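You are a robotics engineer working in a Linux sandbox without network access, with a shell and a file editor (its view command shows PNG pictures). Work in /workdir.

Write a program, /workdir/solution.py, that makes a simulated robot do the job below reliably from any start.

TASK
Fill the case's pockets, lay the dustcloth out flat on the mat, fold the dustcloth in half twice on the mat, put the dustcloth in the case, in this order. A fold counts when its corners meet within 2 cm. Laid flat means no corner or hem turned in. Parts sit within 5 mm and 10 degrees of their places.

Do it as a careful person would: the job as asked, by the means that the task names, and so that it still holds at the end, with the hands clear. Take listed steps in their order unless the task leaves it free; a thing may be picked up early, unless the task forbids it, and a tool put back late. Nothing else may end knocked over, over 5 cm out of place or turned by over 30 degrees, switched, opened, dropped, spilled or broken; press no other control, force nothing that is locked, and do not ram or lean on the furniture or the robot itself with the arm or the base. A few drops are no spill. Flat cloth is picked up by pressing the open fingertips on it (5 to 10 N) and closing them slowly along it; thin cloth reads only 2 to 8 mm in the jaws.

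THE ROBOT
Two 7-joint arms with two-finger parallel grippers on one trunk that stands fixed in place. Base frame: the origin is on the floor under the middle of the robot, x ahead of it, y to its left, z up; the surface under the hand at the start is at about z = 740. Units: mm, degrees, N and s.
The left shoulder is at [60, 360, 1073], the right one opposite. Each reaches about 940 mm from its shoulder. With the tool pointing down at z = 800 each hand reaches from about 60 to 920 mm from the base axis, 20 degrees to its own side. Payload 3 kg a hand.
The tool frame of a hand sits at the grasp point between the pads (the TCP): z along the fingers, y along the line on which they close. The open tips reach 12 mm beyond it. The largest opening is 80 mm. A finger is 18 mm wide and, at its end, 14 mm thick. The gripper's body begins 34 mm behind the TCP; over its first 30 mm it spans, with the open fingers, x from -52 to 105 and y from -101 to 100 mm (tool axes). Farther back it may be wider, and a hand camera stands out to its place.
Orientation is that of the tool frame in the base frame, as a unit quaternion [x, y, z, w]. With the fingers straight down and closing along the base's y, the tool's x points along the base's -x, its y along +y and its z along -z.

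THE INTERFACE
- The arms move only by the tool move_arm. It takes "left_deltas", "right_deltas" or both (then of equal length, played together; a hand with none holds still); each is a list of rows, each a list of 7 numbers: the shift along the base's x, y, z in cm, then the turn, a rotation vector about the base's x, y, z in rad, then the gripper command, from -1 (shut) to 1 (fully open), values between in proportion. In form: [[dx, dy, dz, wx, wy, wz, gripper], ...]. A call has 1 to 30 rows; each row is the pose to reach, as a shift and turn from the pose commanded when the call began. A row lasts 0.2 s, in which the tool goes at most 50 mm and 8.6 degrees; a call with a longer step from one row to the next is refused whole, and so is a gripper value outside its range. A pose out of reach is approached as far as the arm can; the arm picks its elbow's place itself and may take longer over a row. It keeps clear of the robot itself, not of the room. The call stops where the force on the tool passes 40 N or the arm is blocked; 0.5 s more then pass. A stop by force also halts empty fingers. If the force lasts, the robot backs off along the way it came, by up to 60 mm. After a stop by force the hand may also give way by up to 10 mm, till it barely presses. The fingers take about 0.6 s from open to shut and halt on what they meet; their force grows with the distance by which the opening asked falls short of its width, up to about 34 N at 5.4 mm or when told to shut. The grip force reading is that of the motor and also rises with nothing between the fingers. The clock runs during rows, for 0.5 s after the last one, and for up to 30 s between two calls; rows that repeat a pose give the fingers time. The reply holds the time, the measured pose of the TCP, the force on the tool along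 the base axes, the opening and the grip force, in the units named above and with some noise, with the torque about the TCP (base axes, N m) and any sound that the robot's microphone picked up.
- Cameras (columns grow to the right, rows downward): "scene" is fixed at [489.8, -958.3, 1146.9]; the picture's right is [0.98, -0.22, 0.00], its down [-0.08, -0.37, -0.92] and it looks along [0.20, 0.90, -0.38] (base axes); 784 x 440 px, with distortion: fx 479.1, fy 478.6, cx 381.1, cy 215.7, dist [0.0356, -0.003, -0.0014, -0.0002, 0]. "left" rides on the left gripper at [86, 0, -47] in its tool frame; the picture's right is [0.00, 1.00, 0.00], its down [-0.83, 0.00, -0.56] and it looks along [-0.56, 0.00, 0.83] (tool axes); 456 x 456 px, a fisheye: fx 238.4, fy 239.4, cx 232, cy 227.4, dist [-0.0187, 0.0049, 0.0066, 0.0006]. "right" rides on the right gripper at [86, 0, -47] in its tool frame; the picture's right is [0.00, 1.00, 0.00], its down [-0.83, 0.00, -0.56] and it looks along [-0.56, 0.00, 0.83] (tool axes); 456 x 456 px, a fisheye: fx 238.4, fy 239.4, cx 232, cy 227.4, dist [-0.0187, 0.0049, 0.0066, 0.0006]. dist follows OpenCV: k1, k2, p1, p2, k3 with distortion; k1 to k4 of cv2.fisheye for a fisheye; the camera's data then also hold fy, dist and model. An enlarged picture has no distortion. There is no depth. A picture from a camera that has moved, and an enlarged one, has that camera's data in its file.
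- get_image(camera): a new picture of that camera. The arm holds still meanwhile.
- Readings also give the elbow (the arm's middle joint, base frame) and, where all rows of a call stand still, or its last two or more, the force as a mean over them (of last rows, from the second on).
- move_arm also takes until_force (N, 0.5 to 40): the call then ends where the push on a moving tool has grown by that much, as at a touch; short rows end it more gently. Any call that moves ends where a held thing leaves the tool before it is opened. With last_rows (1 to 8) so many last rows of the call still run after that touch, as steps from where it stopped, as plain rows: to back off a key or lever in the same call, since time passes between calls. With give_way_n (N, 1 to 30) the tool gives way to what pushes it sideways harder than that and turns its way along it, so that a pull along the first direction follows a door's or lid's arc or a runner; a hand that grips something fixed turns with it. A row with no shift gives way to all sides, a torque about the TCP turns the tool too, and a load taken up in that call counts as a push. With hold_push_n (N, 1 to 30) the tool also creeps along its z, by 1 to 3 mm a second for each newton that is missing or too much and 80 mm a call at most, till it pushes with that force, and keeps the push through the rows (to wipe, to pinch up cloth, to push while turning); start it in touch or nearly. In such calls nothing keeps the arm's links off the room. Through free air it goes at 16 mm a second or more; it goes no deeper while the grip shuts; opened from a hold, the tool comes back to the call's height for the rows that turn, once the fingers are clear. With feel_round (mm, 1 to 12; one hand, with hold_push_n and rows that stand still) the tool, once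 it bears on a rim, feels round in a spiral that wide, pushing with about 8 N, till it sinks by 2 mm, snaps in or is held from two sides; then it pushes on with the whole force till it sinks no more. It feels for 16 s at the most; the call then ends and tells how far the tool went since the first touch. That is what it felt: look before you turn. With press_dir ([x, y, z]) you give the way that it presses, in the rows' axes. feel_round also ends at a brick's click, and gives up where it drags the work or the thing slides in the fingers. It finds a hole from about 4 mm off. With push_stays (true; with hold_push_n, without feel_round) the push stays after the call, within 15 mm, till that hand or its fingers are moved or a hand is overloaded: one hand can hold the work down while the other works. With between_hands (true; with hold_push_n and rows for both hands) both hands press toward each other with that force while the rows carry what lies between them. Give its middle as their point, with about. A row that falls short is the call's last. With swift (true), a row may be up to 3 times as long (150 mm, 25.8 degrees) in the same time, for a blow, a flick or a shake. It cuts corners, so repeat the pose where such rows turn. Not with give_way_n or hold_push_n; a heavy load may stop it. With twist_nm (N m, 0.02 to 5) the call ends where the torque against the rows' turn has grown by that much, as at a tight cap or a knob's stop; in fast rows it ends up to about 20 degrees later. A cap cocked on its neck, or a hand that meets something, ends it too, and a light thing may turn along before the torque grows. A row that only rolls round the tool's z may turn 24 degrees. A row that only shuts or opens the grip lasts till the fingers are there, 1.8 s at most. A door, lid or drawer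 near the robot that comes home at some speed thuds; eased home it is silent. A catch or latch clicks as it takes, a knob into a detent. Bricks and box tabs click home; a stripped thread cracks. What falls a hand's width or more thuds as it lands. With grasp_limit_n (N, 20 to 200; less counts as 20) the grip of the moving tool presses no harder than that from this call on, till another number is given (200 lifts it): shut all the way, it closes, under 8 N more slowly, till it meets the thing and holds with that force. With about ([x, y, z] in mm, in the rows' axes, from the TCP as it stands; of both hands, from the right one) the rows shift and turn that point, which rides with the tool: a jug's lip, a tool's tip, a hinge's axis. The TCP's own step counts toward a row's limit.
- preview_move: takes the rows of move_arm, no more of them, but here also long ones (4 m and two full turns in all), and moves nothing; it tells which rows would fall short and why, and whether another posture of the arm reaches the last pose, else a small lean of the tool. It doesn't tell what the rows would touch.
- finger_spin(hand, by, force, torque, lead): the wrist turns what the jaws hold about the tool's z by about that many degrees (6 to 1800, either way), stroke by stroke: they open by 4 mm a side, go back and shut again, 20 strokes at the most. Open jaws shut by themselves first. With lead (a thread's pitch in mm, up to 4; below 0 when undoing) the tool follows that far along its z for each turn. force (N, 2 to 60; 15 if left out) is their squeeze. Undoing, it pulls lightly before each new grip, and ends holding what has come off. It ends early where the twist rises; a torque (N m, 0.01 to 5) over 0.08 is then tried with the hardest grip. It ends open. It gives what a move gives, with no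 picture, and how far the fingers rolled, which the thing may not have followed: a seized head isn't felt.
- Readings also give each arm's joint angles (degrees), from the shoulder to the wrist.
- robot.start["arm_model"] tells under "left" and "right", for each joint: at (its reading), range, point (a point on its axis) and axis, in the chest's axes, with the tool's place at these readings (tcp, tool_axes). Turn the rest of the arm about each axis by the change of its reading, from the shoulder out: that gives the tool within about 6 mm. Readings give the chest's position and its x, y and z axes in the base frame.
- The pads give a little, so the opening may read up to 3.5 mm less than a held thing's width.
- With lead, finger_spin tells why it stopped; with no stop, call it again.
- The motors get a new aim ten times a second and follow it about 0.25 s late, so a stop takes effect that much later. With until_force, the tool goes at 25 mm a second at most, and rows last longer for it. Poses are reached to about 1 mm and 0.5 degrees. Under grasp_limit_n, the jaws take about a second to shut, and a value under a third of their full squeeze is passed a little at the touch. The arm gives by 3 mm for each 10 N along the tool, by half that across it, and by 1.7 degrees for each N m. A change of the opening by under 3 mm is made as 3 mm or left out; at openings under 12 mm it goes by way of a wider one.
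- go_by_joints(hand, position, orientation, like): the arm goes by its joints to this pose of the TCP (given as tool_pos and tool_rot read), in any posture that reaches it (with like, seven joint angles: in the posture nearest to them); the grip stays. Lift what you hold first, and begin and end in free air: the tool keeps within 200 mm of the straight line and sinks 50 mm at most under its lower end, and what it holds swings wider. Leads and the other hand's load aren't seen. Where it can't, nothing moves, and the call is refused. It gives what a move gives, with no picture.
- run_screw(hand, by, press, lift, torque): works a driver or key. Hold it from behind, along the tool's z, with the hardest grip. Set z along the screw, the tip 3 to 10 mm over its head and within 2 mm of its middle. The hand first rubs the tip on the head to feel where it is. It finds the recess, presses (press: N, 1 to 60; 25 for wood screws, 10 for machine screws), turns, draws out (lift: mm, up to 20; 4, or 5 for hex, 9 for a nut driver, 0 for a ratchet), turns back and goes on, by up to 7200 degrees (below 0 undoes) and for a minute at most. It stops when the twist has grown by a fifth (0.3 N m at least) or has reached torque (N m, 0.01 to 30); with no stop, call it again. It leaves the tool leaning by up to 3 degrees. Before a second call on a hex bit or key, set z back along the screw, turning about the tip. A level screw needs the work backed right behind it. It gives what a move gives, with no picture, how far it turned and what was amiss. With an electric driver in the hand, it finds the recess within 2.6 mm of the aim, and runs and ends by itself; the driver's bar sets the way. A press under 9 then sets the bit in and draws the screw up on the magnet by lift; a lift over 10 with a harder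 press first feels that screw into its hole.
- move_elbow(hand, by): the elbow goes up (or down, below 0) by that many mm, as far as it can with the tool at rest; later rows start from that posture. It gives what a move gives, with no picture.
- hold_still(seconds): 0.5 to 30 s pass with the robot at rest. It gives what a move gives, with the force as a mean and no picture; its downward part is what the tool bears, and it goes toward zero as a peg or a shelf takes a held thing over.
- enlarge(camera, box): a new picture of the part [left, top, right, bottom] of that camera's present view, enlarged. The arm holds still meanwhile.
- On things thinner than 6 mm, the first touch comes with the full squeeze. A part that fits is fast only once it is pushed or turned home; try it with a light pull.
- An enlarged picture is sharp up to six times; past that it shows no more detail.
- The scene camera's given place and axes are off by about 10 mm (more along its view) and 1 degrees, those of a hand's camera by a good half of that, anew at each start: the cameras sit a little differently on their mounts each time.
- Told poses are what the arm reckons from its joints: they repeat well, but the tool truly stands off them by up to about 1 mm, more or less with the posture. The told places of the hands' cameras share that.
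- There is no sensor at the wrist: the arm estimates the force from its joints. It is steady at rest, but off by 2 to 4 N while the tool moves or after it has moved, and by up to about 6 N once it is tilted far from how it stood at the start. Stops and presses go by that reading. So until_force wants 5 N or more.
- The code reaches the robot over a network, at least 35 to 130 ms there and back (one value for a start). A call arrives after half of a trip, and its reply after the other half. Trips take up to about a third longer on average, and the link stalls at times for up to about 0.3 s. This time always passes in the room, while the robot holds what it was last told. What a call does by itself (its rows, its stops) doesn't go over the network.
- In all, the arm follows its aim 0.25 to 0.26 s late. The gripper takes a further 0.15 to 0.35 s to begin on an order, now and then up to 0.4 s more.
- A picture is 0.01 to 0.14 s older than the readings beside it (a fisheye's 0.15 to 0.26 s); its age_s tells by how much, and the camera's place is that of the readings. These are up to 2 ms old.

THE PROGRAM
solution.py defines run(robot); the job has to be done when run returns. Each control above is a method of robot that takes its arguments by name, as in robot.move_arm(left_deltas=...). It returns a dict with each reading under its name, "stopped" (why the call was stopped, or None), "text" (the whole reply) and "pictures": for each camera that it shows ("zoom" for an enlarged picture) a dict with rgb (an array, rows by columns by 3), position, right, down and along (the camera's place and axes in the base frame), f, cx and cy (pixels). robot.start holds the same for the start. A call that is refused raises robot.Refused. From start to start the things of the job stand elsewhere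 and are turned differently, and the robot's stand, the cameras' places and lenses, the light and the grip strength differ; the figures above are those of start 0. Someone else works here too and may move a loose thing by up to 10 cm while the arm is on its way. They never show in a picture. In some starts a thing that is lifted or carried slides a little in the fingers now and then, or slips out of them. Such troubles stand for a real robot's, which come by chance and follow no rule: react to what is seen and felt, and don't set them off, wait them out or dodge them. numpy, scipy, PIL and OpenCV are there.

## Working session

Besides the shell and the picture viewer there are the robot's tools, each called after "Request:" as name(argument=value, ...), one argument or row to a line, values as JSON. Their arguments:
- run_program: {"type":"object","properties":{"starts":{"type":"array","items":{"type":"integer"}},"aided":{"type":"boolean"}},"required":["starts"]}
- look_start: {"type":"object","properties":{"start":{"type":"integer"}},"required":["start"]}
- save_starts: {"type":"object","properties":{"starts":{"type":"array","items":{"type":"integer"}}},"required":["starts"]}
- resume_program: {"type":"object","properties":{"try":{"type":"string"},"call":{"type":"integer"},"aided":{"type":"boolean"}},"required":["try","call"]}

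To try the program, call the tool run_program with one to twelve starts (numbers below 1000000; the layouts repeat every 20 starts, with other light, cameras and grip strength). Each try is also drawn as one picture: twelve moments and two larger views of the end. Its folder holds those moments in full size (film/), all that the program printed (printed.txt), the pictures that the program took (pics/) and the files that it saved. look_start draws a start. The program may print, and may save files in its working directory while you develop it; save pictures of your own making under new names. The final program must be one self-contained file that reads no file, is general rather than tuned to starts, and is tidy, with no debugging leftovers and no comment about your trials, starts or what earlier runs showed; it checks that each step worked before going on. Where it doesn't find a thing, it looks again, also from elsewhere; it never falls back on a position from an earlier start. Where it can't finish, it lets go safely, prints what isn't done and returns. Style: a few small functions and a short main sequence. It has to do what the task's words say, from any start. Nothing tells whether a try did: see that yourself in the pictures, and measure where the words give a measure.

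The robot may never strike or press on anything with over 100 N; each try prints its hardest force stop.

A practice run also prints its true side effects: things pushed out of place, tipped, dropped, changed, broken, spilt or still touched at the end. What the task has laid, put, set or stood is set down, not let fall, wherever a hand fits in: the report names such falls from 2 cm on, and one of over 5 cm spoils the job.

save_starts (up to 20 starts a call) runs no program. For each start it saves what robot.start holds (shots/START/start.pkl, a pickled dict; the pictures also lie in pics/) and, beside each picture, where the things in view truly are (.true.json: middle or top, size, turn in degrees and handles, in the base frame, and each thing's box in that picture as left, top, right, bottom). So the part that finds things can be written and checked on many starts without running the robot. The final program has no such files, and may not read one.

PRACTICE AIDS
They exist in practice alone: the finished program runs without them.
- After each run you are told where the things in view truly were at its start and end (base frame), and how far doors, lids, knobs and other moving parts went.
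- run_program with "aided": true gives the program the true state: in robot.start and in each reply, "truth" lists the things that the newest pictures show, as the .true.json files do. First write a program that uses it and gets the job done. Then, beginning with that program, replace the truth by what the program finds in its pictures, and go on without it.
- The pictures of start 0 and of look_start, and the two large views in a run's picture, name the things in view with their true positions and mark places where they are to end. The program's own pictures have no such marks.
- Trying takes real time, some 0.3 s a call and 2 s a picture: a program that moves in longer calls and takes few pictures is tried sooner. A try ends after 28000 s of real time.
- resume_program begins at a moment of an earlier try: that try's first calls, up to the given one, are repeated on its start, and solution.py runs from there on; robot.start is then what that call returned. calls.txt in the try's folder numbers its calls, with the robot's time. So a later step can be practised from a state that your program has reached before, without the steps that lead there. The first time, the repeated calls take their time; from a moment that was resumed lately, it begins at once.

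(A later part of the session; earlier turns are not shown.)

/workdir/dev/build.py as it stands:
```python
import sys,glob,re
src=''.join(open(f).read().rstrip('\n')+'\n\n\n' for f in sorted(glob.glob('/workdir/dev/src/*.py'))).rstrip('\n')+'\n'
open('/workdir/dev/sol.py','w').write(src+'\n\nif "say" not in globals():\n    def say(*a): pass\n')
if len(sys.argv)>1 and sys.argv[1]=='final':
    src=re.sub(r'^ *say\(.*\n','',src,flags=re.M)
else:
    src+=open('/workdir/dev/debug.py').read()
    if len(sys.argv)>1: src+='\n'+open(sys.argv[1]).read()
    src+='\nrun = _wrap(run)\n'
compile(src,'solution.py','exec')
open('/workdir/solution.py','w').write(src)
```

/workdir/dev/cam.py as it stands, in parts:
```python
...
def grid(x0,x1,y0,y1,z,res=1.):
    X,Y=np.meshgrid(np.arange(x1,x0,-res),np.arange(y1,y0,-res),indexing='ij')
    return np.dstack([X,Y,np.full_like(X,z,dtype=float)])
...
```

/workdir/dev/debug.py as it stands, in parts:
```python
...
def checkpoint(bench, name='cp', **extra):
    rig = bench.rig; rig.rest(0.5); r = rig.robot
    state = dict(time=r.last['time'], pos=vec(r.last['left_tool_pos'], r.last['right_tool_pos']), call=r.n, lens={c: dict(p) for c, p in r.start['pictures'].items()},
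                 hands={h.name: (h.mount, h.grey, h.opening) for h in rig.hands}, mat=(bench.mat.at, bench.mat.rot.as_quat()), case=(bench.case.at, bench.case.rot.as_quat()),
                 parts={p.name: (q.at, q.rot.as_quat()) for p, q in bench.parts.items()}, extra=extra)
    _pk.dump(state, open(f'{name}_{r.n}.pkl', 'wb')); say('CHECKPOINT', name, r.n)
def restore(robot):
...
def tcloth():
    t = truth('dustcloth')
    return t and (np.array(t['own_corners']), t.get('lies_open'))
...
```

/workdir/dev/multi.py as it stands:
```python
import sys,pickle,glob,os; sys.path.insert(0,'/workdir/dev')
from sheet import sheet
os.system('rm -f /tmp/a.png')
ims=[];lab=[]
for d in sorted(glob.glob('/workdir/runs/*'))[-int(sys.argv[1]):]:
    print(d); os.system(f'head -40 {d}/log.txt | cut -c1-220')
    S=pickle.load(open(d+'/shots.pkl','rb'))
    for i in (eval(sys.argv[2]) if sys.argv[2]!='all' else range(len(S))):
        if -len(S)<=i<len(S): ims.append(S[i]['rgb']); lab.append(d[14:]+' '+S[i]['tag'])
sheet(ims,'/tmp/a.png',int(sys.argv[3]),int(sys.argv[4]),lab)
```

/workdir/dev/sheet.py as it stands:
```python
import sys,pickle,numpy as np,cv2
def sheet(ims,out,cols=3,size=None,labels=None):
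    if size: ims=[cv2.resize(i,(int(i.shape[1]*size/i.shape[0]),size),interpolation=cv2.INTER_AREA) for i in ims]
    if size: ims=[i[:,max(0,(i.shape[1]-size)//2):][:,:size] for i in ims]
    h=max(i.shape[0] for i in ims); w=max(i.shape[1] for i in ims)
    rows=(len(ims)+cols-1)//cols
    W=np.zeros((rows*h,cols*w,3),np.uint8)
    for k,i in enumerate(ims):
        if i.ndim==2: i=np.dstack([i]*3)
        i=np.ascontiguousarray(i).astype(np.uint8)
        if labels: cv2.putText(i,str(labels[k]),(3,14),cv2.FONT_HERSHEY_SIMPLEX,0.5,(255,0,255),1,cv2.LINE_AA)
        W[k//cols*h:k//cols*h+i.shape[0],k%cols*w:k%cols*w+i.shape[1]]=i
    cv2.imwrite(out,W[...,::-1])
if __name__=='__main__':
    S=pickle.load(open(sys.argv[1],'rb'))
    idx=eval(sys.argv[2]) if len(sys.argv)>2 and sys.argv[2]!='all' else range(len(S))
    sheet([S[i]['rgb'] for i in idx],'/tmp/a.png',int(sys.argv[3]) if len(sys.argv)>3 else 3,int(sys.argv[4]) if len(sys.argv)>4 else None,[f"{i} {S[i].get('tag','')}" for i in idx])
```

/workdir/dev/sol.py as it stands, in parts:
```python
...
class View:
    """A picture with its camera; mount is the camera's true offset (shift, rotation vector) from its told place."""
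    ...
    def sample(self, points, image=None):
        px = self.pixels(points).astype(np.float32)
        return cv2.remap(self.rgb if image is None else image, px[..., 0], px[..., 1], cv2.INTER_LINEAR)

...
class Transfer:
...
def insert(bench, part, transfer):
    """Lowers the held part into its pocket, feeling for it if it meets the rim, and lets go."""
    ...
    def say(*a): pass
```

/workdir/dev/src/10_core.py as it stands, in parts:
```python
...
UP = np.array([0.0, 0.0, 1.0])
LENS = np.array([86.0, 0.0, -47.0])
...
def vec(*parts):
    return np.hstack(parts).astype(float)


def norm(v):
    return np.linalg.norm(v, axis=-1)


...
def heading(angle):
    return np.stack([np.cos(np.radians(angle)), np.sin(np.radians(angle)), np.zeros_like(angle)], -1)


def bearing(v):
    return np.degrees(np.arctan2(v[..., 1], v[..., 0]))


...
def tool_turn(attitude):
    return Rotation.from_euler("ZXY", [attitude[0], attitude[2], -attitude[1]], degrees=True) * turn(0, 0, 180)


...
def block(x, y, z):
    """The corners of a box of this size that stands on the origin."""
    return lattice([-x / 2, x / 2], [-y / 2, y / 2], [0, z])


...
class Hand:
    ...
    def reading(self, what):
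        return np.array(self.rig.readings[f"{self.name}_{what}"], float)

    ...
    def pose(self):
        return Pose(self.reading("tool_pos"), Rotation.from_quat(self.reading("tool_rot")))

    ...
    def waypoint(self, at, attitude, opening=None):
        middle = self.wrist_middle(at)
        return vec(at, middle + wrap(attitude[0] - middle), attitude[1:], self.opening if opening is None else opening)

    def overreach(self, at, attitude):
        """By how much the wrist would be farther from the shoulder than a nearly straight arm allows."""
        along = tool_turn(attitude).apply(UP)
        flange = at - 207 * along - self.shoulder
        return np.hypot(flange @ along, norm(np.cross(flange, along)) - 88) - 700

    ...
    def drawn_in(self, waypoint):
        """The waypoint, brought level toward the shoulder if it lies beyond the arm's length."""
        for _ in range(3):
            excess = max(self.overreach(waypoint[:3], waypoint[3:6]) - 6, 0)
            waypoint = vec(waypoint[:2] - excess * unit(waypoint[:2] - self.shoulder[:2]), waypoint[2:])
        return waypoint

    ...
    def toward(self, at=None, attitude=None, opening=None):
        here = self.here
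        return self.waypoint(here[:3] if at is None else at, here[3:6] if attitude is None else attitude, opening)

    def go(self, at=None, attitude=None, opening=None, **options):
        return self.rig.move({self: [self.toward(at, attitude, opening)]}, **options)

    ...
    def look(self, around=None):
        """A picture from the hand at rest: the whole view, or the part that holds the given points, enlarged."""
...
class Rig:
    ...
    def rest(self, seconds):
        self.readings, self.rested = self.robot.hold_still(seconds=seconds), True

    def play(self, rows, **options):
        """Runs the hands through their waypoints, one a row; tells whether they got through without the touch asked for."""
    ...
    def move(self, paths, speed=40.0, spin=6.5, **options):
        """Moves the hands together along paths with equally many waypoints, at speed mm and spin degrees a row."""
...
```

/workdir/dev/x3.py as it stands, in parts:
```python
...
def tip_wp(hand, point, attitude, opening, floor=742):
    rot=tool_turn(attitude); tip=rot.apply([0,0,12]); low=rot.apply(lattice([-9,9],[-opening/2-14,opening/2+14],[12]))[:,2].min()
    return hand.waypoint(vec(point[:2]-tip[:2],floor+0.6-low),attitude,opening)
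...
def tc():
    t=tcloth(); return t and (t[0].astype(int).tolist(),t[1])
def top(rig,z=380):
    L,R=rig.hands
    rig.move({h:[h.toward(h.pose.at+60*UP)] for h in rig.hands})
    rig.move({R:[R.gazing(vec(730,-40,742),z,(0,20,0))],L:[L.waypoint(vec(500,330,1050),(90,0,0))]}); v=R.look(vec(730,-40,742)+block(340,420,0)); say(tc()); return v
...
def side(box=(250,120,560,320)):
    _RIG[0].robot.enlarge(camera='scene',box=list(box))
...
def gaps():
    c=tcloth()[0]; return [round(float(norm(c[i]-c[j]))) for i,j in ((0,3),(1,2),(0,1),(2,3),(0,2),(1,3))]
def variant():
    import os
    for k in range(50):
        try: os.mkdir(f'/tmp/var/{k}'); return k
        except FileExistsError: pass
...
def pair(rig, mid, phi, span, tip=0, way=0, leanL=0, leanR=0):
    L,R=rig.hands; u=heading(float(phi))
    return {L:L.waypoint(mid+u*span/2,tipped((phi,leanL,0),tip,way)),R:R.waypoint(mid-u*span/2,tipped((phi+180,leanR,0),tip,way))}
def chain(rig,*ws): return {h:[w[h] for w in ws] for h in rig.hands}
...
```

View /tmp/a.png

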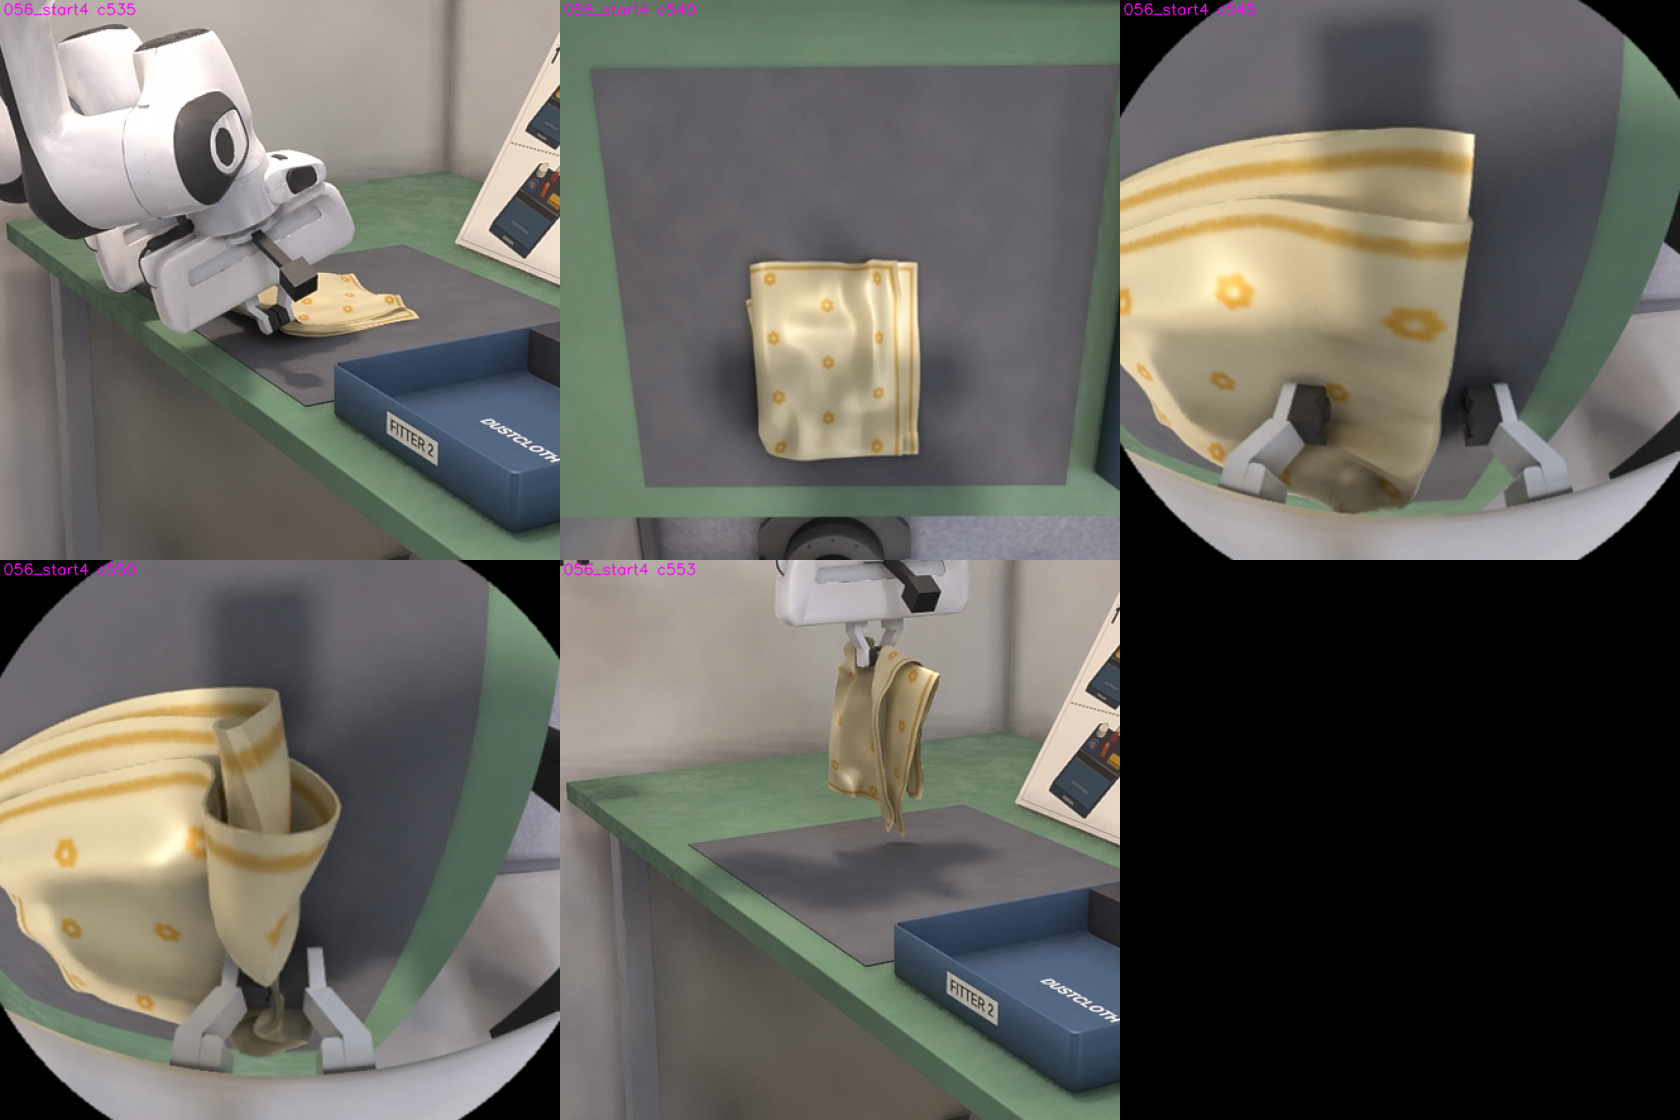

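```bash
cd /workdir
sed -i 's/excess = max(self.overreach(waypoint\[:3\], waypoint\[3:6\]) - 6, 0)/excess = max(self.overreach(waypoint[:3], waypoint[3:6]) - 14, 0)/' dev/src/10_core.py
cat >> dev/xp.py <<'E'
def edge_wp(h,p,a,op,floor=742):
    """waypoint with the lowest edge of the fingertips on p"""
    return tip_wp(h,vec(p[:2],0)+heading(float(a[0]))*9*np.cos(np.radians(a[1]))*np.sign(a[1]),a,op,floor)
def close_both(rig,hands,opening,push=9,step=4):
    t0=rig.readings['time']
    for n in range(5):
        op=min(opening,max(h.reading('width') for h in hands))
        try:
            rig.play({h:[h.toward(opening=min(op,h.reading('width')))]*(3 if n==0 else 0)+[h.toward(h.pose.at+vec(0.05*(k%2+1),0,0),opening=min(o,h.reading('width'))) for o,k in zip([*np.arange(op,0,-step),0,0],range(99))] for h in hands},hold_push_n=push,press_dir=[0,0,-1]); break
        except Mishap as m:
            if 'left the tool' not in str(m): raise
    w0=[h.reading('width') for h in hands]
    try: rig.move({h:[h.toward(h.pose.at+14*UP,opening=0)] for h in hands},speed=5)
    except Mishap: pass
    say('closed dt',rig.readings['time']-t0,'WIDTH',vec(*w0),vec(*[h.reading('width') for h in hands]))
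def over_look(h,p,facing,half=60):
    a=(facing,15,0); h.rig.move({h:[h.waypoint(vec(p[:2],742+150)-tool_turn(a).apply(LENS),a,44)]}); return h.look(vec(p[:2],742)+block(2*half,2*half,0))
E
cat dev/xp.py > dev/x3.py; cat >> dev/x3.py <<'E'
def run(robot):
    bench=restore(robot); rig=bench.rig; L,R=rig.hands; v=variant(); say('variant',v)
    slide,inset,d,more=[(10,4,6,5),(0,2,6,3),(10,4,12,5)][v]
    c=tcloth()[0]; N=c[:2].mean(0); phi=bearing(c[0]-c[1]); n=heading(phi+90); O=N+144*n
    over_look(R,N,phi-90)
    a=(phi-90,0,0); w=tip_wp(R,N+25*n,a,44)
    if slide:
        rig.move({R:[w+vec(0,0,60,0,0,0,0),w+vec(0,0,6,0,0,0,0)]})
        R.go(w[:3]+0.5*UP,speed=1.2); rig.move({R:[R.toward(R.pose.at+slide*n)]},speed=3,hold_push_n=4,press_dir=[0,0,-1])
        R.go(R.pose.at+25*UP); over_look(R,N,phi-90); say(tc(),gaps())
    W={R:edge_wp(R,N+inset*n,(phi-90,-18,0),44),L:edge_wp(L,O-d*n,(phi+90,-18,0),44)}; say(R.overreach(W[R][:3],W[R][3:6]))
    up=lambda z,out=0:{h:w+vec(h.side*n[:2]*out,z,0,0,0,0) for h,w in W.items()}
    rig.move({R:[up(40)[R]]}); rig.move(chain(rig,{L:up(60,80)[L],R:up(40)[R]},up(30),up(7))); rig.move(chain(rig,up(-0.5)),speed=1.5)
    close_both(rig,rig.hands,44); R.look(); L.look()
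    span=norm((L.pose.at-R.pose.at)[:2]); M=(L.pose.at+R.pose.at)/2*[1,1,0]
    P=lambda m,z,ph,tip=0: pair(rig,m+z*UP,ph,span+more,tip,ph-90,-18,-18)
    rig.move(chain(rig,P(M-[10,0,0],960,phi+90)),speed=12); side((250,100,500,350)); say(tc(),gaps(),L.reading('contact_force'),R.reading('contact_force'))
    X=lambda x:vec(x,-40,0)
    rig.move(chain(rig,P(X(770),960,90,15),P(X(825),935,90,28)),speed=10,spin=3); rig.rest(1); say(tc(),gaps())
    rig.move(chain(rig,P(X(805),915,90,26),P(X(650),790,90,18),P(X(602),774,90,18)),speed=10,spin=3); say(tc(),gaps())
    rig.move({h:[h.toward(opening=20)]*2+[h.toward(h.pose.at+[-25,0,15],opening=20),h.toward(h.pose.at+[-25,40*h.side,80],opening=20)] for h in rig.hands},speed=10)
    top(rig); say(gaps()); checkpoint(bench,'cpx')
E
python3 dev/build.py dev/x3.py; rm -rf /tmp/var; mkdir /tmp/var
```

```text
(no output)
```

Request:
resume_program(
  try="052_start4",
  call=506,
  aided=true,
)

```text
start 4: the program ran to its end; ended at 942 s after 29 calls; force stops 0; side effects: none; picture: runs/057_start4/film.png
truly, at the start (base frame, mm): grease pot middle [625.0, 47.0, 763.0], turned 94.0 degrees; thread lock bottle middle [718.0, 119.0, 782.0], turned 86.0 degrees; tape roll middle [808.0, -160.0, 754.0], turned -58.0 degrees; wax stick middle [802.0, 55.0, 773.0], turned -166.0 degrees; bit box middle [664.0, -173.0, 756.0], turned 96.0 degrees; short screwdriver middle [761.0, -34.0, 756.0], turned -142.0 degrees; dustcloth middle [804.0, 258.0, 764.0], its own corners [[733.0, 298.0, 741.0], [778.0, 188.0, 740.0], [819.0, 167.0, 741.0], [877.0, 369.0, 743.0]], 24% lying open; mat top [745.0, -50.0, 742.0], turned -90.0 degrees; case top [676.0, -410.0, 744.0], turned -90.0 degrees
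truly, at the end (base frame, mm): grease pot middle [888.0, -325.0, 793.0], turned 45.0 degrees; thread lock bottle middle [894.0, -399.0, 812.0], turned 52.0 degrees; tape roll middle [814.0, -332.0, 784.0], turned -87.0 degrees; wax stick middle [814.0, -404.0, 803.0], turned 169.0 degrees; bit box middle [812.0, -482.0, 786.0], turned 90.0 degrees; short screwdriver middle [891.0, -480.0, 794.0], turned 135.0 degrees; dustcloth middle [697.0, 1.0, 751.0], its own corners [[751.0, 73.0, 743.0], [773.0, 43.0, 743.0], [764.0, -106.0, 743.0], [759.0, -113.0, 750.0]], 34% lying open; mat top [745.0, -50.0, 742.0], turned -90.0 degrees; case top [676.0, -410.0, 744.0], turned -90.0 degrees; leaflet middle [1067.0, -87.0, 873.0], turned -91.0 degrees
```

```bash
cd /workdir; python3 dev/multi.py 1 all 3 560
```

```text
restored /workdir/runs/052_start4/cpx_506.pkl 0.2449489742783648
[506 t884.7] variant 0
[516 t895.9] ([[897, 66, 743], [656, -190, 743], [651, -189, 749], [892, 57, 751]], 0.51) [13, 8, 352, 344, 354, 342]
[516 t895.9] 20.9
[521 t910.8] closed dt 7.8 WIDTH [5.6 2. ] [5.6 2. ]
[526 t916.0] ([[670, 63, 743], [670, -11, 743], [754, -63, 786], [768, -41, 787]], 0.12) [150, 108, 74, 26, 157, 112] [ 1.3 -2.9  0.4] [-0.3  0.1 -1.6]
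[528 t923.9] ([[745, 70, 743], [754, 28, 743], [831, -104, 761], [850, -106, 766]], 0.12) [206, 154, 43, 20, 195, 166]
[529 t930.3] ([[750, 73, 743], [774, 43, 743], [765, -106, 743], [760, -113, 751]], 0.32) [186, 149, 38, 12, 180, 157]
[534 t940.2] ([[751, 73, 743], [773, 43, 743], [764, -106, 743], [759, -113, 750]], 0.34)
[534 t940.2] [186, 149, 37, 11, 179, 157]
[535 t941.6] CHECKPOINT cpx 535
real 95 cpu 1
/workdir/runs/057_start4
```

View /tmp/a.png

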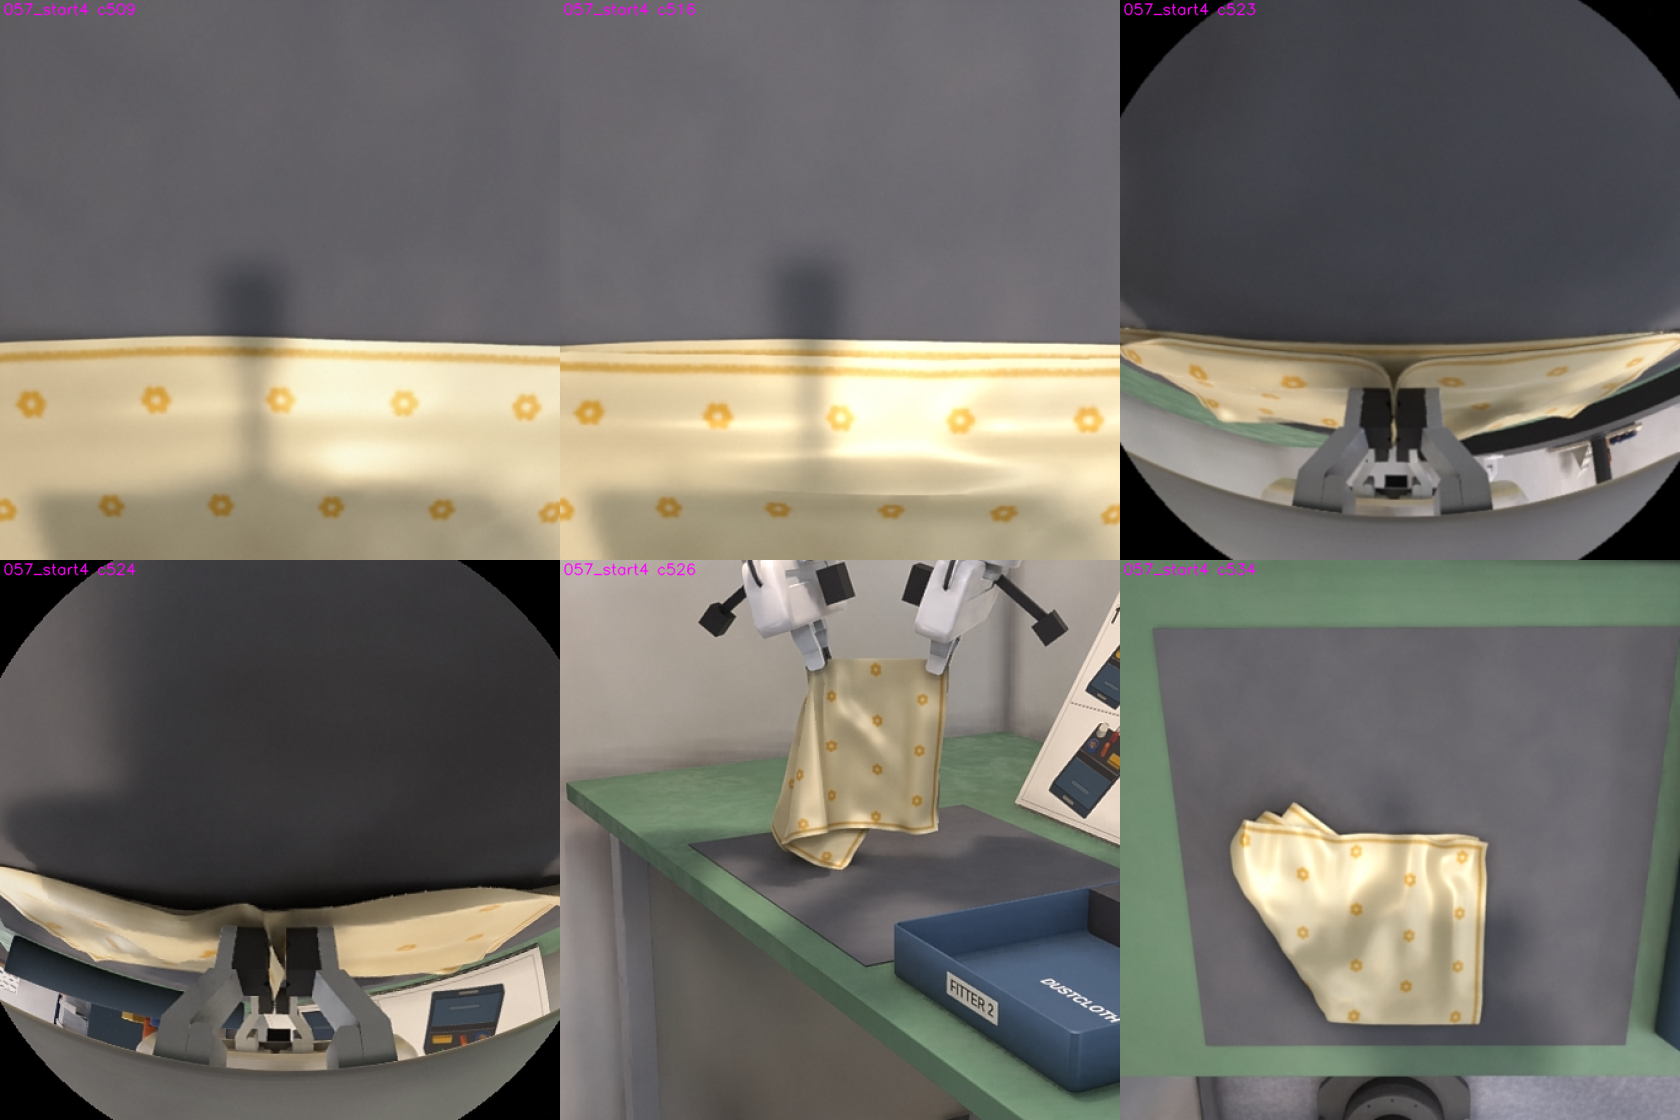

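```bash
cd /workdir; sed -i 's/waypoint\[3:6\]) - 14, 0)/waypoint[3:6]) - 24, 0)/' dev/src/10_core.py
sed -i 's/slide,inset,d,more=.*/slide,inset,d,more=[(13,4,8,5),(9,2.5,12,5),(10,4,12,5)][v]/' dev/x3.py
python3 dev/build.py dev/x3.py; rm -rf /tmp/var; mkdir /tmp/var
```

```text
(no output)
```

Request:
resume_program(
  try="052_start4",
  call=506,
  aided=true,
)

```text
start 4: the program ran to its end; ended at 946 s after 30 calls; force stops 0; side effects: none; picture: runs/058_start4/film.png
truly, at the start (base frame, mm): grease pot middle [625.0, 47.0, 763.0], turned 94.0 degrees; thread lock bottle middle [718.0, 119.0, 782.0], turned 86.0 degrees; tape roll middle [808.0, -160.0, 754.0], turned -58.0 degrees; wax stick middle [802.0, 55.0, 773.0], turned -166.0 degrees; bit box middle [664.0, -173.0, 756.0], turned 96.0 degrees; short screwdriver middle [761.0, -34.0, 756.0], turned -142.0 degrees; dustcloth middle [804.0, 258.0, 764.0], its own corners [[733.0, 298.0, 741.0], [778.0, 188.0, 740.0], [819.0, 167.0, 741.0], [877.0, 369.0, 743.0]], 24% lying open; mat top [745.0, -50.0, 742.0], turned -90.0 degrees; case top [676.0, -410.0, 744.0], turned -90.0 degrees
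truly, at the end (base frame, mm): grease pot middle [888.0, -325.0, 793.0], turned 45.0 degrees; thread lock bottle middle [894.0, -399.0, 812.0], turned 52.0 degrees; tape roll middle [814.0, -332.0, 784.0], turned -87.0 degrees; wax stick middle [814.0, -404.0, 803.0], turned 169.0 degrees; bit box middle [812.0, -482.0, 786.0], turned 90.0 degrees; short screwdriver middle [891.0, -480.0, 794.0], turned 135.0 degrees; dustcloth middle [698.0, -4.0, 750.0], its own corners [[791.0, -2.0, 743.0], [758.0, 67.0, 743.0], [754.0, -113.0, 743.0], [757.0, -100.0, 754.0]], 33% lying open; mat top [745.0, -50.0, 742.0], turned -90.0 degrees; case top [676.0, -410.0, 744.0], turned -90.0 degrees; leaflet middle [1067.0, -87.0, 873.0], turned -91.0 degrees
```

Request:
resume_program(
  try="052_start4",
  call=506,
  aided=true,
)

```text
start 4: the program ran to its end; ended at 940 s after 29 calls; force stops 0; side effects: none; picture: runs/059_start4/film.png
truly, at the start (base frame, mm): grease pot middle [625.0, 47.0, 763.0], turned 94.0 degrees; thread lock bottle middle [718.0, 119.0, 782.0], turned 86.0 degrees; tape roll middle [808.0, -160.0, 754.0], turned -58.0 degrees; wax stick middle [802.0, 55.0, 773.0], turned -166.0 degrees; bit box middle [664.0, -173.0, 756.0], turned 96.0 degrees; short screwdriver middle [761.0, -34.0, 756.0], turned -142.0 degrees; dustcloth middle [804.0, 258.0, 764.0], its own corners [[733.0, 298.0, 741.0], [778.0, 188.0, 740.0], [819.0, 167.0, 741.0], [877.0, 369.0, 743.0]], 24% lying open; mat top [745.0, -50.0, 742.0], turned -90.0 degrees; case top [676.0, -410.0, 744.0], turned -90.0 degrees
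truly, at the end (base frame, mm): grease pot middle [888.0, -325.0, 793.0], turned 45.0 degrees; thread lock bottle middle [894.0, -399.0, 812.0], turned 52.0 degrees; tape roll middle [814.0, -332.0, 784.0], turned -87.0 degrees; wax stick middle [814.0, -404.0, 803.0], turned 169.0 degrees; bit box middle [812.0, -482.0, 786.0], turned 90.0 degrees; short screwdriver middle [891.0, -480.0, 794.0], turned 135.0 degrees; dustcloth middle [724.0, -19.0, 744.0], its own corners [[897.0, 66.0, 743.0], [656.0, -190.0, 743.0], [651.0, -189.0, 748.0], [891.0, 58.0, 752.0]], 52% lying open; mat top [745.0, -50.0, 742.0], turned -90.0 degrees; case top [676.0, -410.0, 744.0], turned -90.0 degrees; leaflet middle [1067.0, -87.0, 873.0], turned -91.0 degrees
```

```bash
cd /workdir; python3 dev/multi.py 2 "[1,2,3,4,5]" 5 390
```

```text
restored /workdir/runs/052_start4/cpx_506.pkl 0.2449489742783648
[506 t884.7] variant 0
[516 t896.0] ([[897, 66, 743], [656, -190, 743], [652, -189, 748], [889, 57, 751]], 0.51) [14, 6, 352, 342, 354, 340]
[516 t896.0] 20.9
   [stop] 520 stopped in row 12 (right hand): the held thing left the tool; the comm [-0.9, -0.5, 2.3] [0.3, -0.8, 2.2]
[522 t915.1] closed dt 10.7 WIDTH [4.  1.7] [1.7 1.7]
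[527 t920.3] ([[719, -1, 743], [624, 15, 743], [752, -64, 790], [771, -38, 793]], 0.12) [81, 158, 96, 32, 85, 164] [ 0.8 -1.4 -1.5] [-1.3 -1.2 -1.9]
[529 t928.1] ([[780, -3, 743], [757, 67, 743], [837, -102, 765], [852, -101, 772]], 0.12) [125, 188, 74, 17, 116, 195]
[530 t934.5] ([[788, -2, 743], [758, 67, 743], [754, -113, 743], [757, -100, 753]], 0.32) [103, 180, 75, 17, 116, 167]
[535 t945.2] ([[791, -2, 743], [758, 67, 743], [754, -113, 743], [757, -100, 754]], 0.33)
[535 t945.2] [104, 180, 76, 17, 117, 167]
[536 t946.3] CHECKPOINT cpx 536
real 98 cpu 1
restored /workdir/runs/052_start4/cpx_506.pkl 0.2449489742783648
[506 t884.7] variant 1
[516 t895.8] ([[897, 66, 743], [656, -190, 743], [651, -189, 749], [891, 57, 752]], 0.51) [14, 8, 352, 344, 354, 341]
[516 t895.8] 21.6
   [text] 520 ['right handm can: row 4 (row 4: the arm is stretched; short by 0.0 mm and 0.0 degrees)']
[521 t907.7] closed dt 3.2 WIDTH [44.2 43.9] [0. 0.]
[526 t913.7] ([[897, 66, 743], [656, -190, 743], [651, -189, 748], [891, 58, 752]], 0.52) [13, 7, 352, 344, 354, 342] [-1.4 -0.9 -0.7] [ 1.9 -1.1 -0.6]
[528 t921.5] ([[897, 66, 743], [656, -190, 743], [651, -189, 748], [891, 58, 752]], 0.52) [13, 7, 352, 344, 354, 342]
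[529 t927.9] ([[897, 66, 743], [656, -190, 743], [651, -189, 748], [891, 58, 752]], 0.52) [13, 7, 352, 344, 354, 342]
[534 t938.6] ([[897, 66, 743], [656, -190, 743], [651, -189, 748], [891, 58, 752]], 0.52)
[534 t938.6] [13, 7, 352, 344, 354, 342]
[535 t939.8] CHECKPOINT cpx 535
real 38 cpu 1
/workdir/runs/058_start4
/workdir/runs/059_start4
```

View /tmp/a.png

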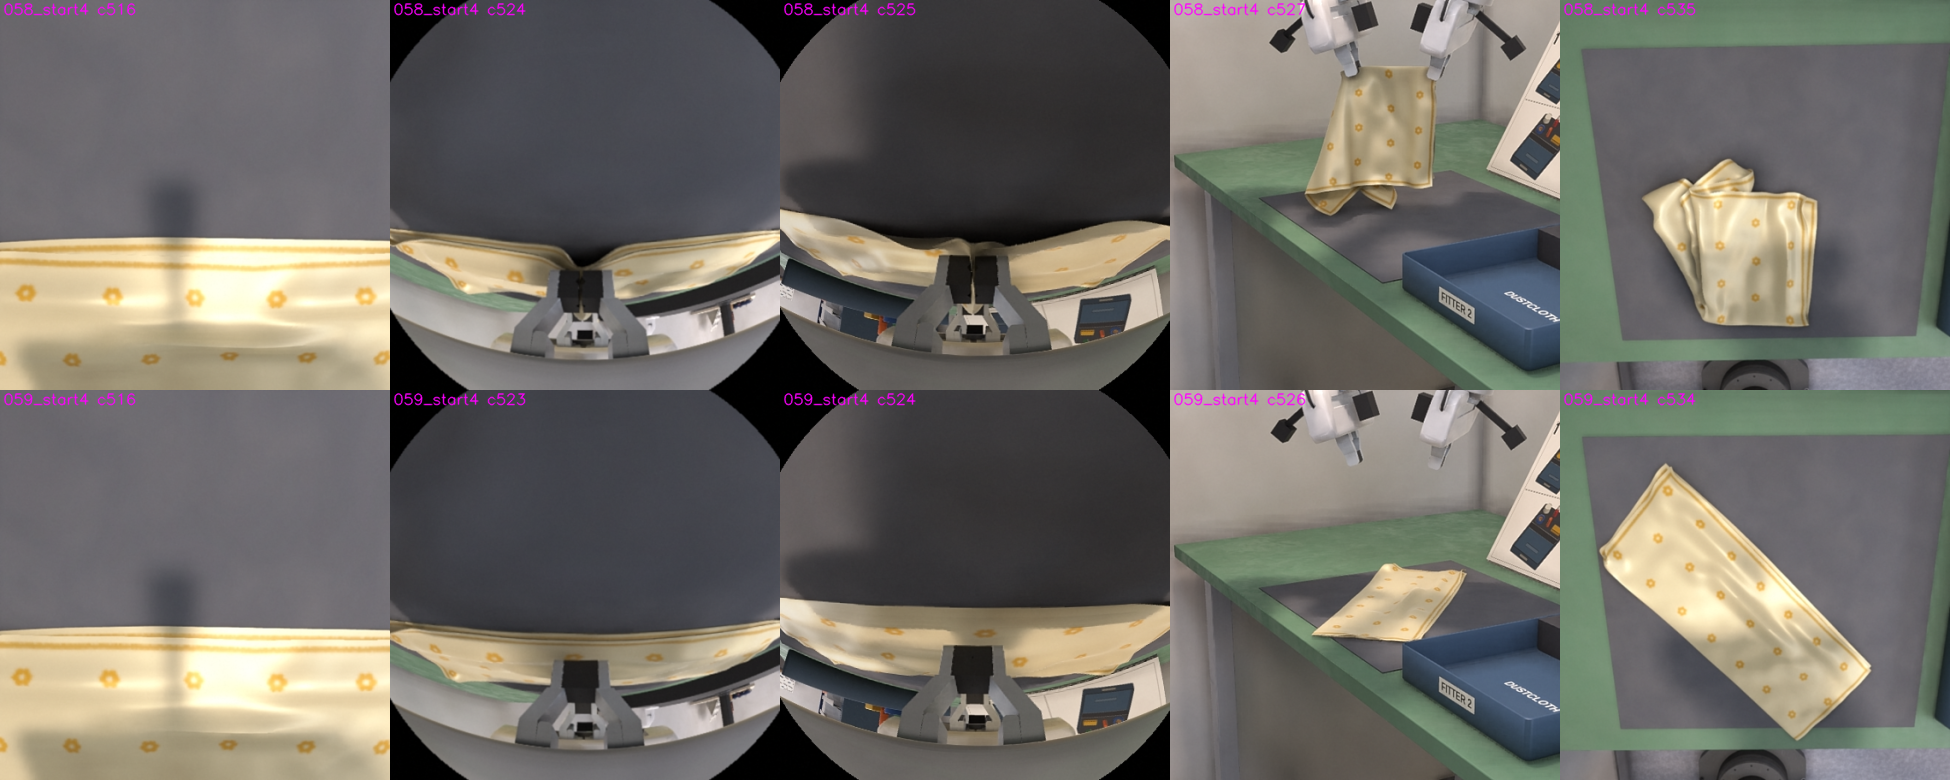

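```bash
cd /workdir
python3 - <<'E'
import sys,pickle; sys.path.insert(0,'dev')
from sol import *
import matplotlib; matplotlib.use('Agg'); import matplotlib.pyplot as plt
fig,ax=plt.subplots(3,1,figsize=(14,12))
for k,(r,i) in enumerate((('058',0),('058',1),('059',1))):
    p=pickle.load(open(f'runs/{r}_start4/shots.pkl','rb'))[i]; v=View(p,p['mount'])
    N=vec(776.5,-62,743); phi=bearing(vec(241,256,0)); n=heading(phi+90); u=heading(phi)
    s=np.arange(-15,35,0.2)
    for lo,hi,ls in ((22,36,'-'),(-36,-22,'--')):
        pts=N+s[:,None,None]*n+np.linspace(lo,hi,15)[None,:,None]*u
        prof=v.sample(pts).astype(float).mean(1)
        for c,col in enumerate('rgb'): ax[k].plot(s,prof[:,c],col+ls)
    ax[k].grid(); ax[k].set_xticks(range(-15,35,1))
plt.savefig('/tmp/a.png')
E
```

```text
Traceback (most recent call last):
  File "<stdin>", line 3, in <module>
ModuleNotFoundError: No module named 'matplotlib'
```

View /tmp/a.png

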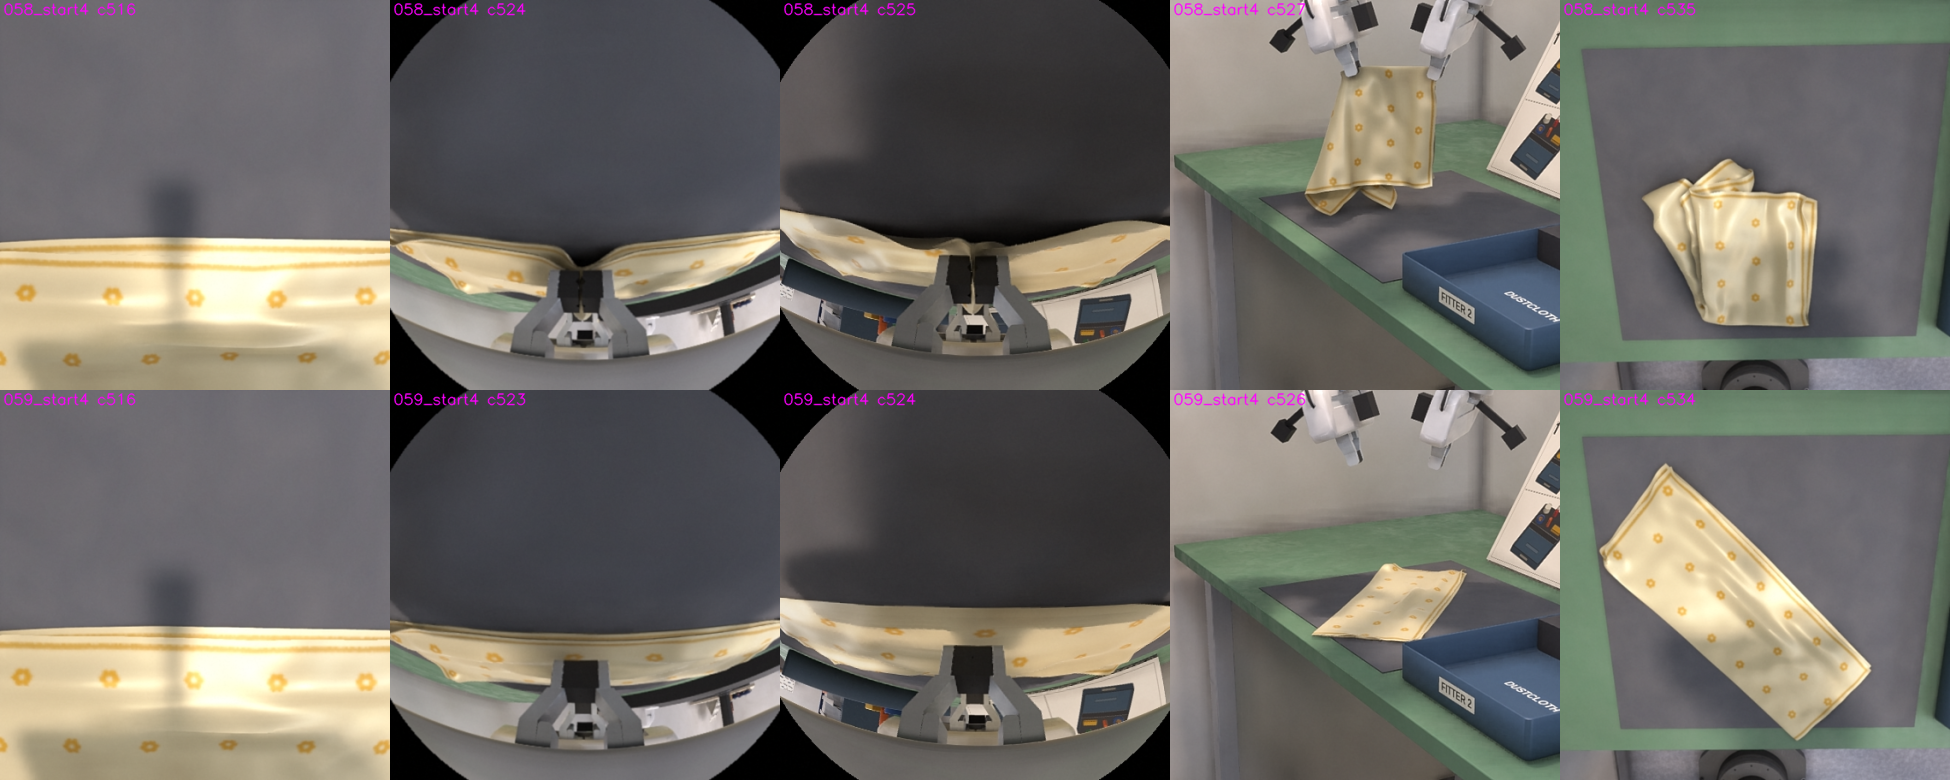

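```bash
cd /workdir; rm /tmp/a.png; python3 - <<'E'
import sys,pickle; sys.path.insert(0,'dev')
from sol import *
for k,(r,i) in enumerate((('058',0),('058',1),('059',1))):
    p=pickle.load(open(f'runs/{r}_start4/shots.pkl','rb'))[i]; v=View(p,p['mount'])
    N=vec(776.5,-62,743); phi=bearing(vec(241,256,0)); n=heading(phi+90); u=heading(phi)
    s=np.arange(-5,24,0.75); print(r,i); print('   ',' '.join(f'{a:4.1f}' for a in s))
    for lo,hi in ((22,36),(-36,-22)):
        pts=N+s[:,None,None]*n+np.linspace(lo,hi,15)[None,:,None]*u
        prof=v.sample(pts).astype(float).mean(1)
        print('R  ',' '.join(f'{a:4.0f}' for a in prof[:,0])); print('B/R',' '.join(f'{a:4.0f}' for a in 100*prof[:,2]/prof[:,0]))
E
```

```text
058 0
    -5.0 -4.2 -3.5 -2.8 -2.0 -1.2 -0.5  0.2  1.0  1.8  2.5  3.2  4.0  4.8  5.5  6.2  7.0  7.8  8.5  9.2 10.0 10.8 11.5 12.2 13.0 13.8 14.5 15.2 16.0 16.8 17.5 18.2 19.0 19.8 20.5 21.2 22.0 22.8 23.5
R    203  203  205  205  196  189  187  190  195  206  213  216  218  218  218  219  220  220  221  221  221  221  222  222  222  223  224  224  225  226  228  230  230  232  233  234  233  233  230
B/R   76   75   74   70   60   49   43   44   52   63   71   73   74   74   75   74   74   74   74   74   74   74   74   74   74   74   74   74   75   75   75   75   75   75   76   76   76   75   75
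R     93  113  219  248  250  250  251  247  244  242  242  245  251  250  250  249  250  250  250  249  249  249  250  250  250  250  249  249  249  249  250  250  250  249  249  249  250  250  250
B/R   95   89   90   88   87   86   80   69   59   54   57   65   76   83   86   87   87   86   86   86   86   86   86   86   86   86   86   86   87   87   87   87   88   88   88   88   88   87   86
058 1
    -5.0 -4.2 -3.5 -2.8 -2.0 -1.2 -0.5  0.2  1.0  1.8  2.5  3.2  4.0  4.8  5.5  6.2  7.0  7.8  8.5  9.2 10.0 10.8 11.5 12.2 13.0 13.8 14.5 15.2 16.0 16.8 17.5 18.2 19.0 19.8 20.5 21.2 22.0 22.8 23.5
R     87  120  228  234  236  238  234  223  218  216  221  230  241  243  244  245  249  249  250  251  244  234  229  229  234  244  251  252  253  253  253  253  253  253  253  253  253  253  253
B/R   99   82   79   75   74   73   67   55   47   44   49   58   68   72   74   74   75   75   74   72   64   53   46   45   51   61   70   74   76   76   76   76   76   76   76   75   75   75   75
R    112  110  106  200  255  255  255  255  255  253  252  252  254  255  255  255  255  255  254  255  255  255  255  255  253  253  252  253  255  255  255  255  255  255  255  255  255  255  255
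B/R   99   98   92   91   93   93   92   89   78   64   57   57   65   76   86   91   92   92   91   92   92   92   89   80   66   57   55   61   73   83   89   91   91   91   91   91   92   92   91
059 1
    -5.0 -4.2 -3.5 -2.8 -2.0 -1.2 -0.5  0.2  1.0  1.8  2.5  3.2  4.0  4.8  5.5  6.2  7.0  7.8  8.5  9.2 10.0 10.8 11.5 12.2 13.0 13.8 14.5 15.2 16.0 16.8 17.5 18.2 19.0 19.8 20.5 21.2 22.0 22.8 23.5
R     88  119  226  232  233  235  231  219  211  214  245  244  243  245  242  232  227  225  229  237  249  251  252  252  252  252  251  251  249  248  246  246  245  245  244  244  246  247  248
B/R   98   81   78   74   74   73   67   55   48   56   71   74   74   73   67   56   47   44   48   57   67   73   75   75   75   75   75   75   75   75   75   75   74   75   75   74   75   75   75
R    112  111  106  196  255  255  255  255  255  253  253  251  253  255  255  255  255  255  254  253  252  253  254  255  255  255  255  255  255  255  255  255  255  255  255  255  255  255  255
B/R   99   98   93   91   93   93   92   89   79   64   57   58   71   88   93   94   92   84   72   62   57   61   71   83   90   93   94   95   95   95   95   95   95   95   95   95   95   95   95
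```

```bash
cd /workdir; cat >> dev/xp.py <<'E'
from scipy.signal import find_peaks
def hem_at(v,N,n):
    u=heading(bearing(n)+90); s=np.arange(-20,20,0.25); out=[]
    for lo,hi in ((22,36),(-36,-22)):
        prof=v.sample(vec(N[:2],743)+s[:,None,None]*n+np.linspace(lo,hi,15)[None,:,None]*u).astype(float).mean(1)
        edge=s[np.argmax(prof[:,0]>(prof[0,0]+prof[-1,0])/2)]
        pk,_=find_peaks(-prof[:,2]/prof[:,0],prominence=0.08)
        st=[x for x in s[pk] if x>edge+2.5]
        out.append((edge,max(st)-edge-5))
    return np.array(out)
E
cat dev/xp.py > dev/x3.py; cat >> dev/x3.py <<'E'
def run(robot):
    bench=restore(robot); rig=bench.rig; L,R=rig.hands; v=variant(); say('variant',v)
    slide,overlap,d,more=[(9,7,6,2),(9,6,11,2),(10,4,12,5)][v]
    c=tcloth()[0]; N=c[:2].mean(0); phi=bearing(c[0]-c[1]); n=heading(phi+90); O=N+144*n
    a=(phi-90,0,0); w=tip_wp(R,N+25*n,a,44)
    rig.move({R:[w+vec(0,0,60,0,0,0,0),w+vec(0,0,6,0,0,0,0)]})
    R.go(w[:3]+0.5*UP,speed=1.2); rig.move({R:[R.toward(R.pose.at+slide*n)]},speed=3,hold_push_n=4,press_dir=[0,0,-1])
    R.go(R.pose.at+25*UP); H=hem_at(over_look(R,N,phi-90),N,n); say(H.ravel(),tc(),gaps())
    W={R:tip_wp(R,N+(H[:,0].mean()+overlap-9)*n,a,44),L:edge_wp(L,O-d*n,(phi+90,-18,0),44)}
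    up=lambda z,out=0:{h:w+vec(h.side*n[:2]*out,z,0,0,0,0) for h,w in W.items()}
    rig.move({R:[up(40)[R]]}); rig.move(chain(rig,{L:up(60,80)[L],R:up(40)[R]},up(30),up(7))); rig.move(chain(rig,up(-0.5)),speed=1.5)
    close_both(rig,rig.hands,44); R.look(); L.look()
    span=norm((L.pose.at-R.pose.at)[:2]); M=(L.pose.at+R.pose.at)/2*[1,1,0]
    P=lambda m,z,ph,tip=0: pair(rig,m+z*UP,ph,span+more,tip,ph-90,-18,0)
    rig.move(chain(rig,P(M,960,phi+90)),speed=12); side((250,100,500,350)); say(tc(),gaps(),L.reading('contact_force'),R.reading('contact_force'))
    X=lambda x:vec(x,-40,0)
    rig.move(chain(rig,P(X(770),960,90,15),P(X(840),935,90,28)),speed=10,spin=3); rig.rest(1); say(tc(),gaps())
    rig.move(chain(rig,P(X(815),915,90,26),P(X(655),790,90,18),P(X(605),774,90,18)),speed=10,spin=3); say(tc(),gaps())
    rig.move({h:[h.toward(opening=20)]*2+[h.toward(h.pose.at+[-25,0,15],opening=20),h.toward(h.pose.at+[-25,40*h.side,80],opening=20)] for h in rig.hands},speed=10)
    top(rig); say(gaps()); checkpoint(bench,'cpx')
E
python3 dev/build.py dev/x3.py; rm -rf /tmp/var; mkdir /tmp/var
```

```text
(no output)
```

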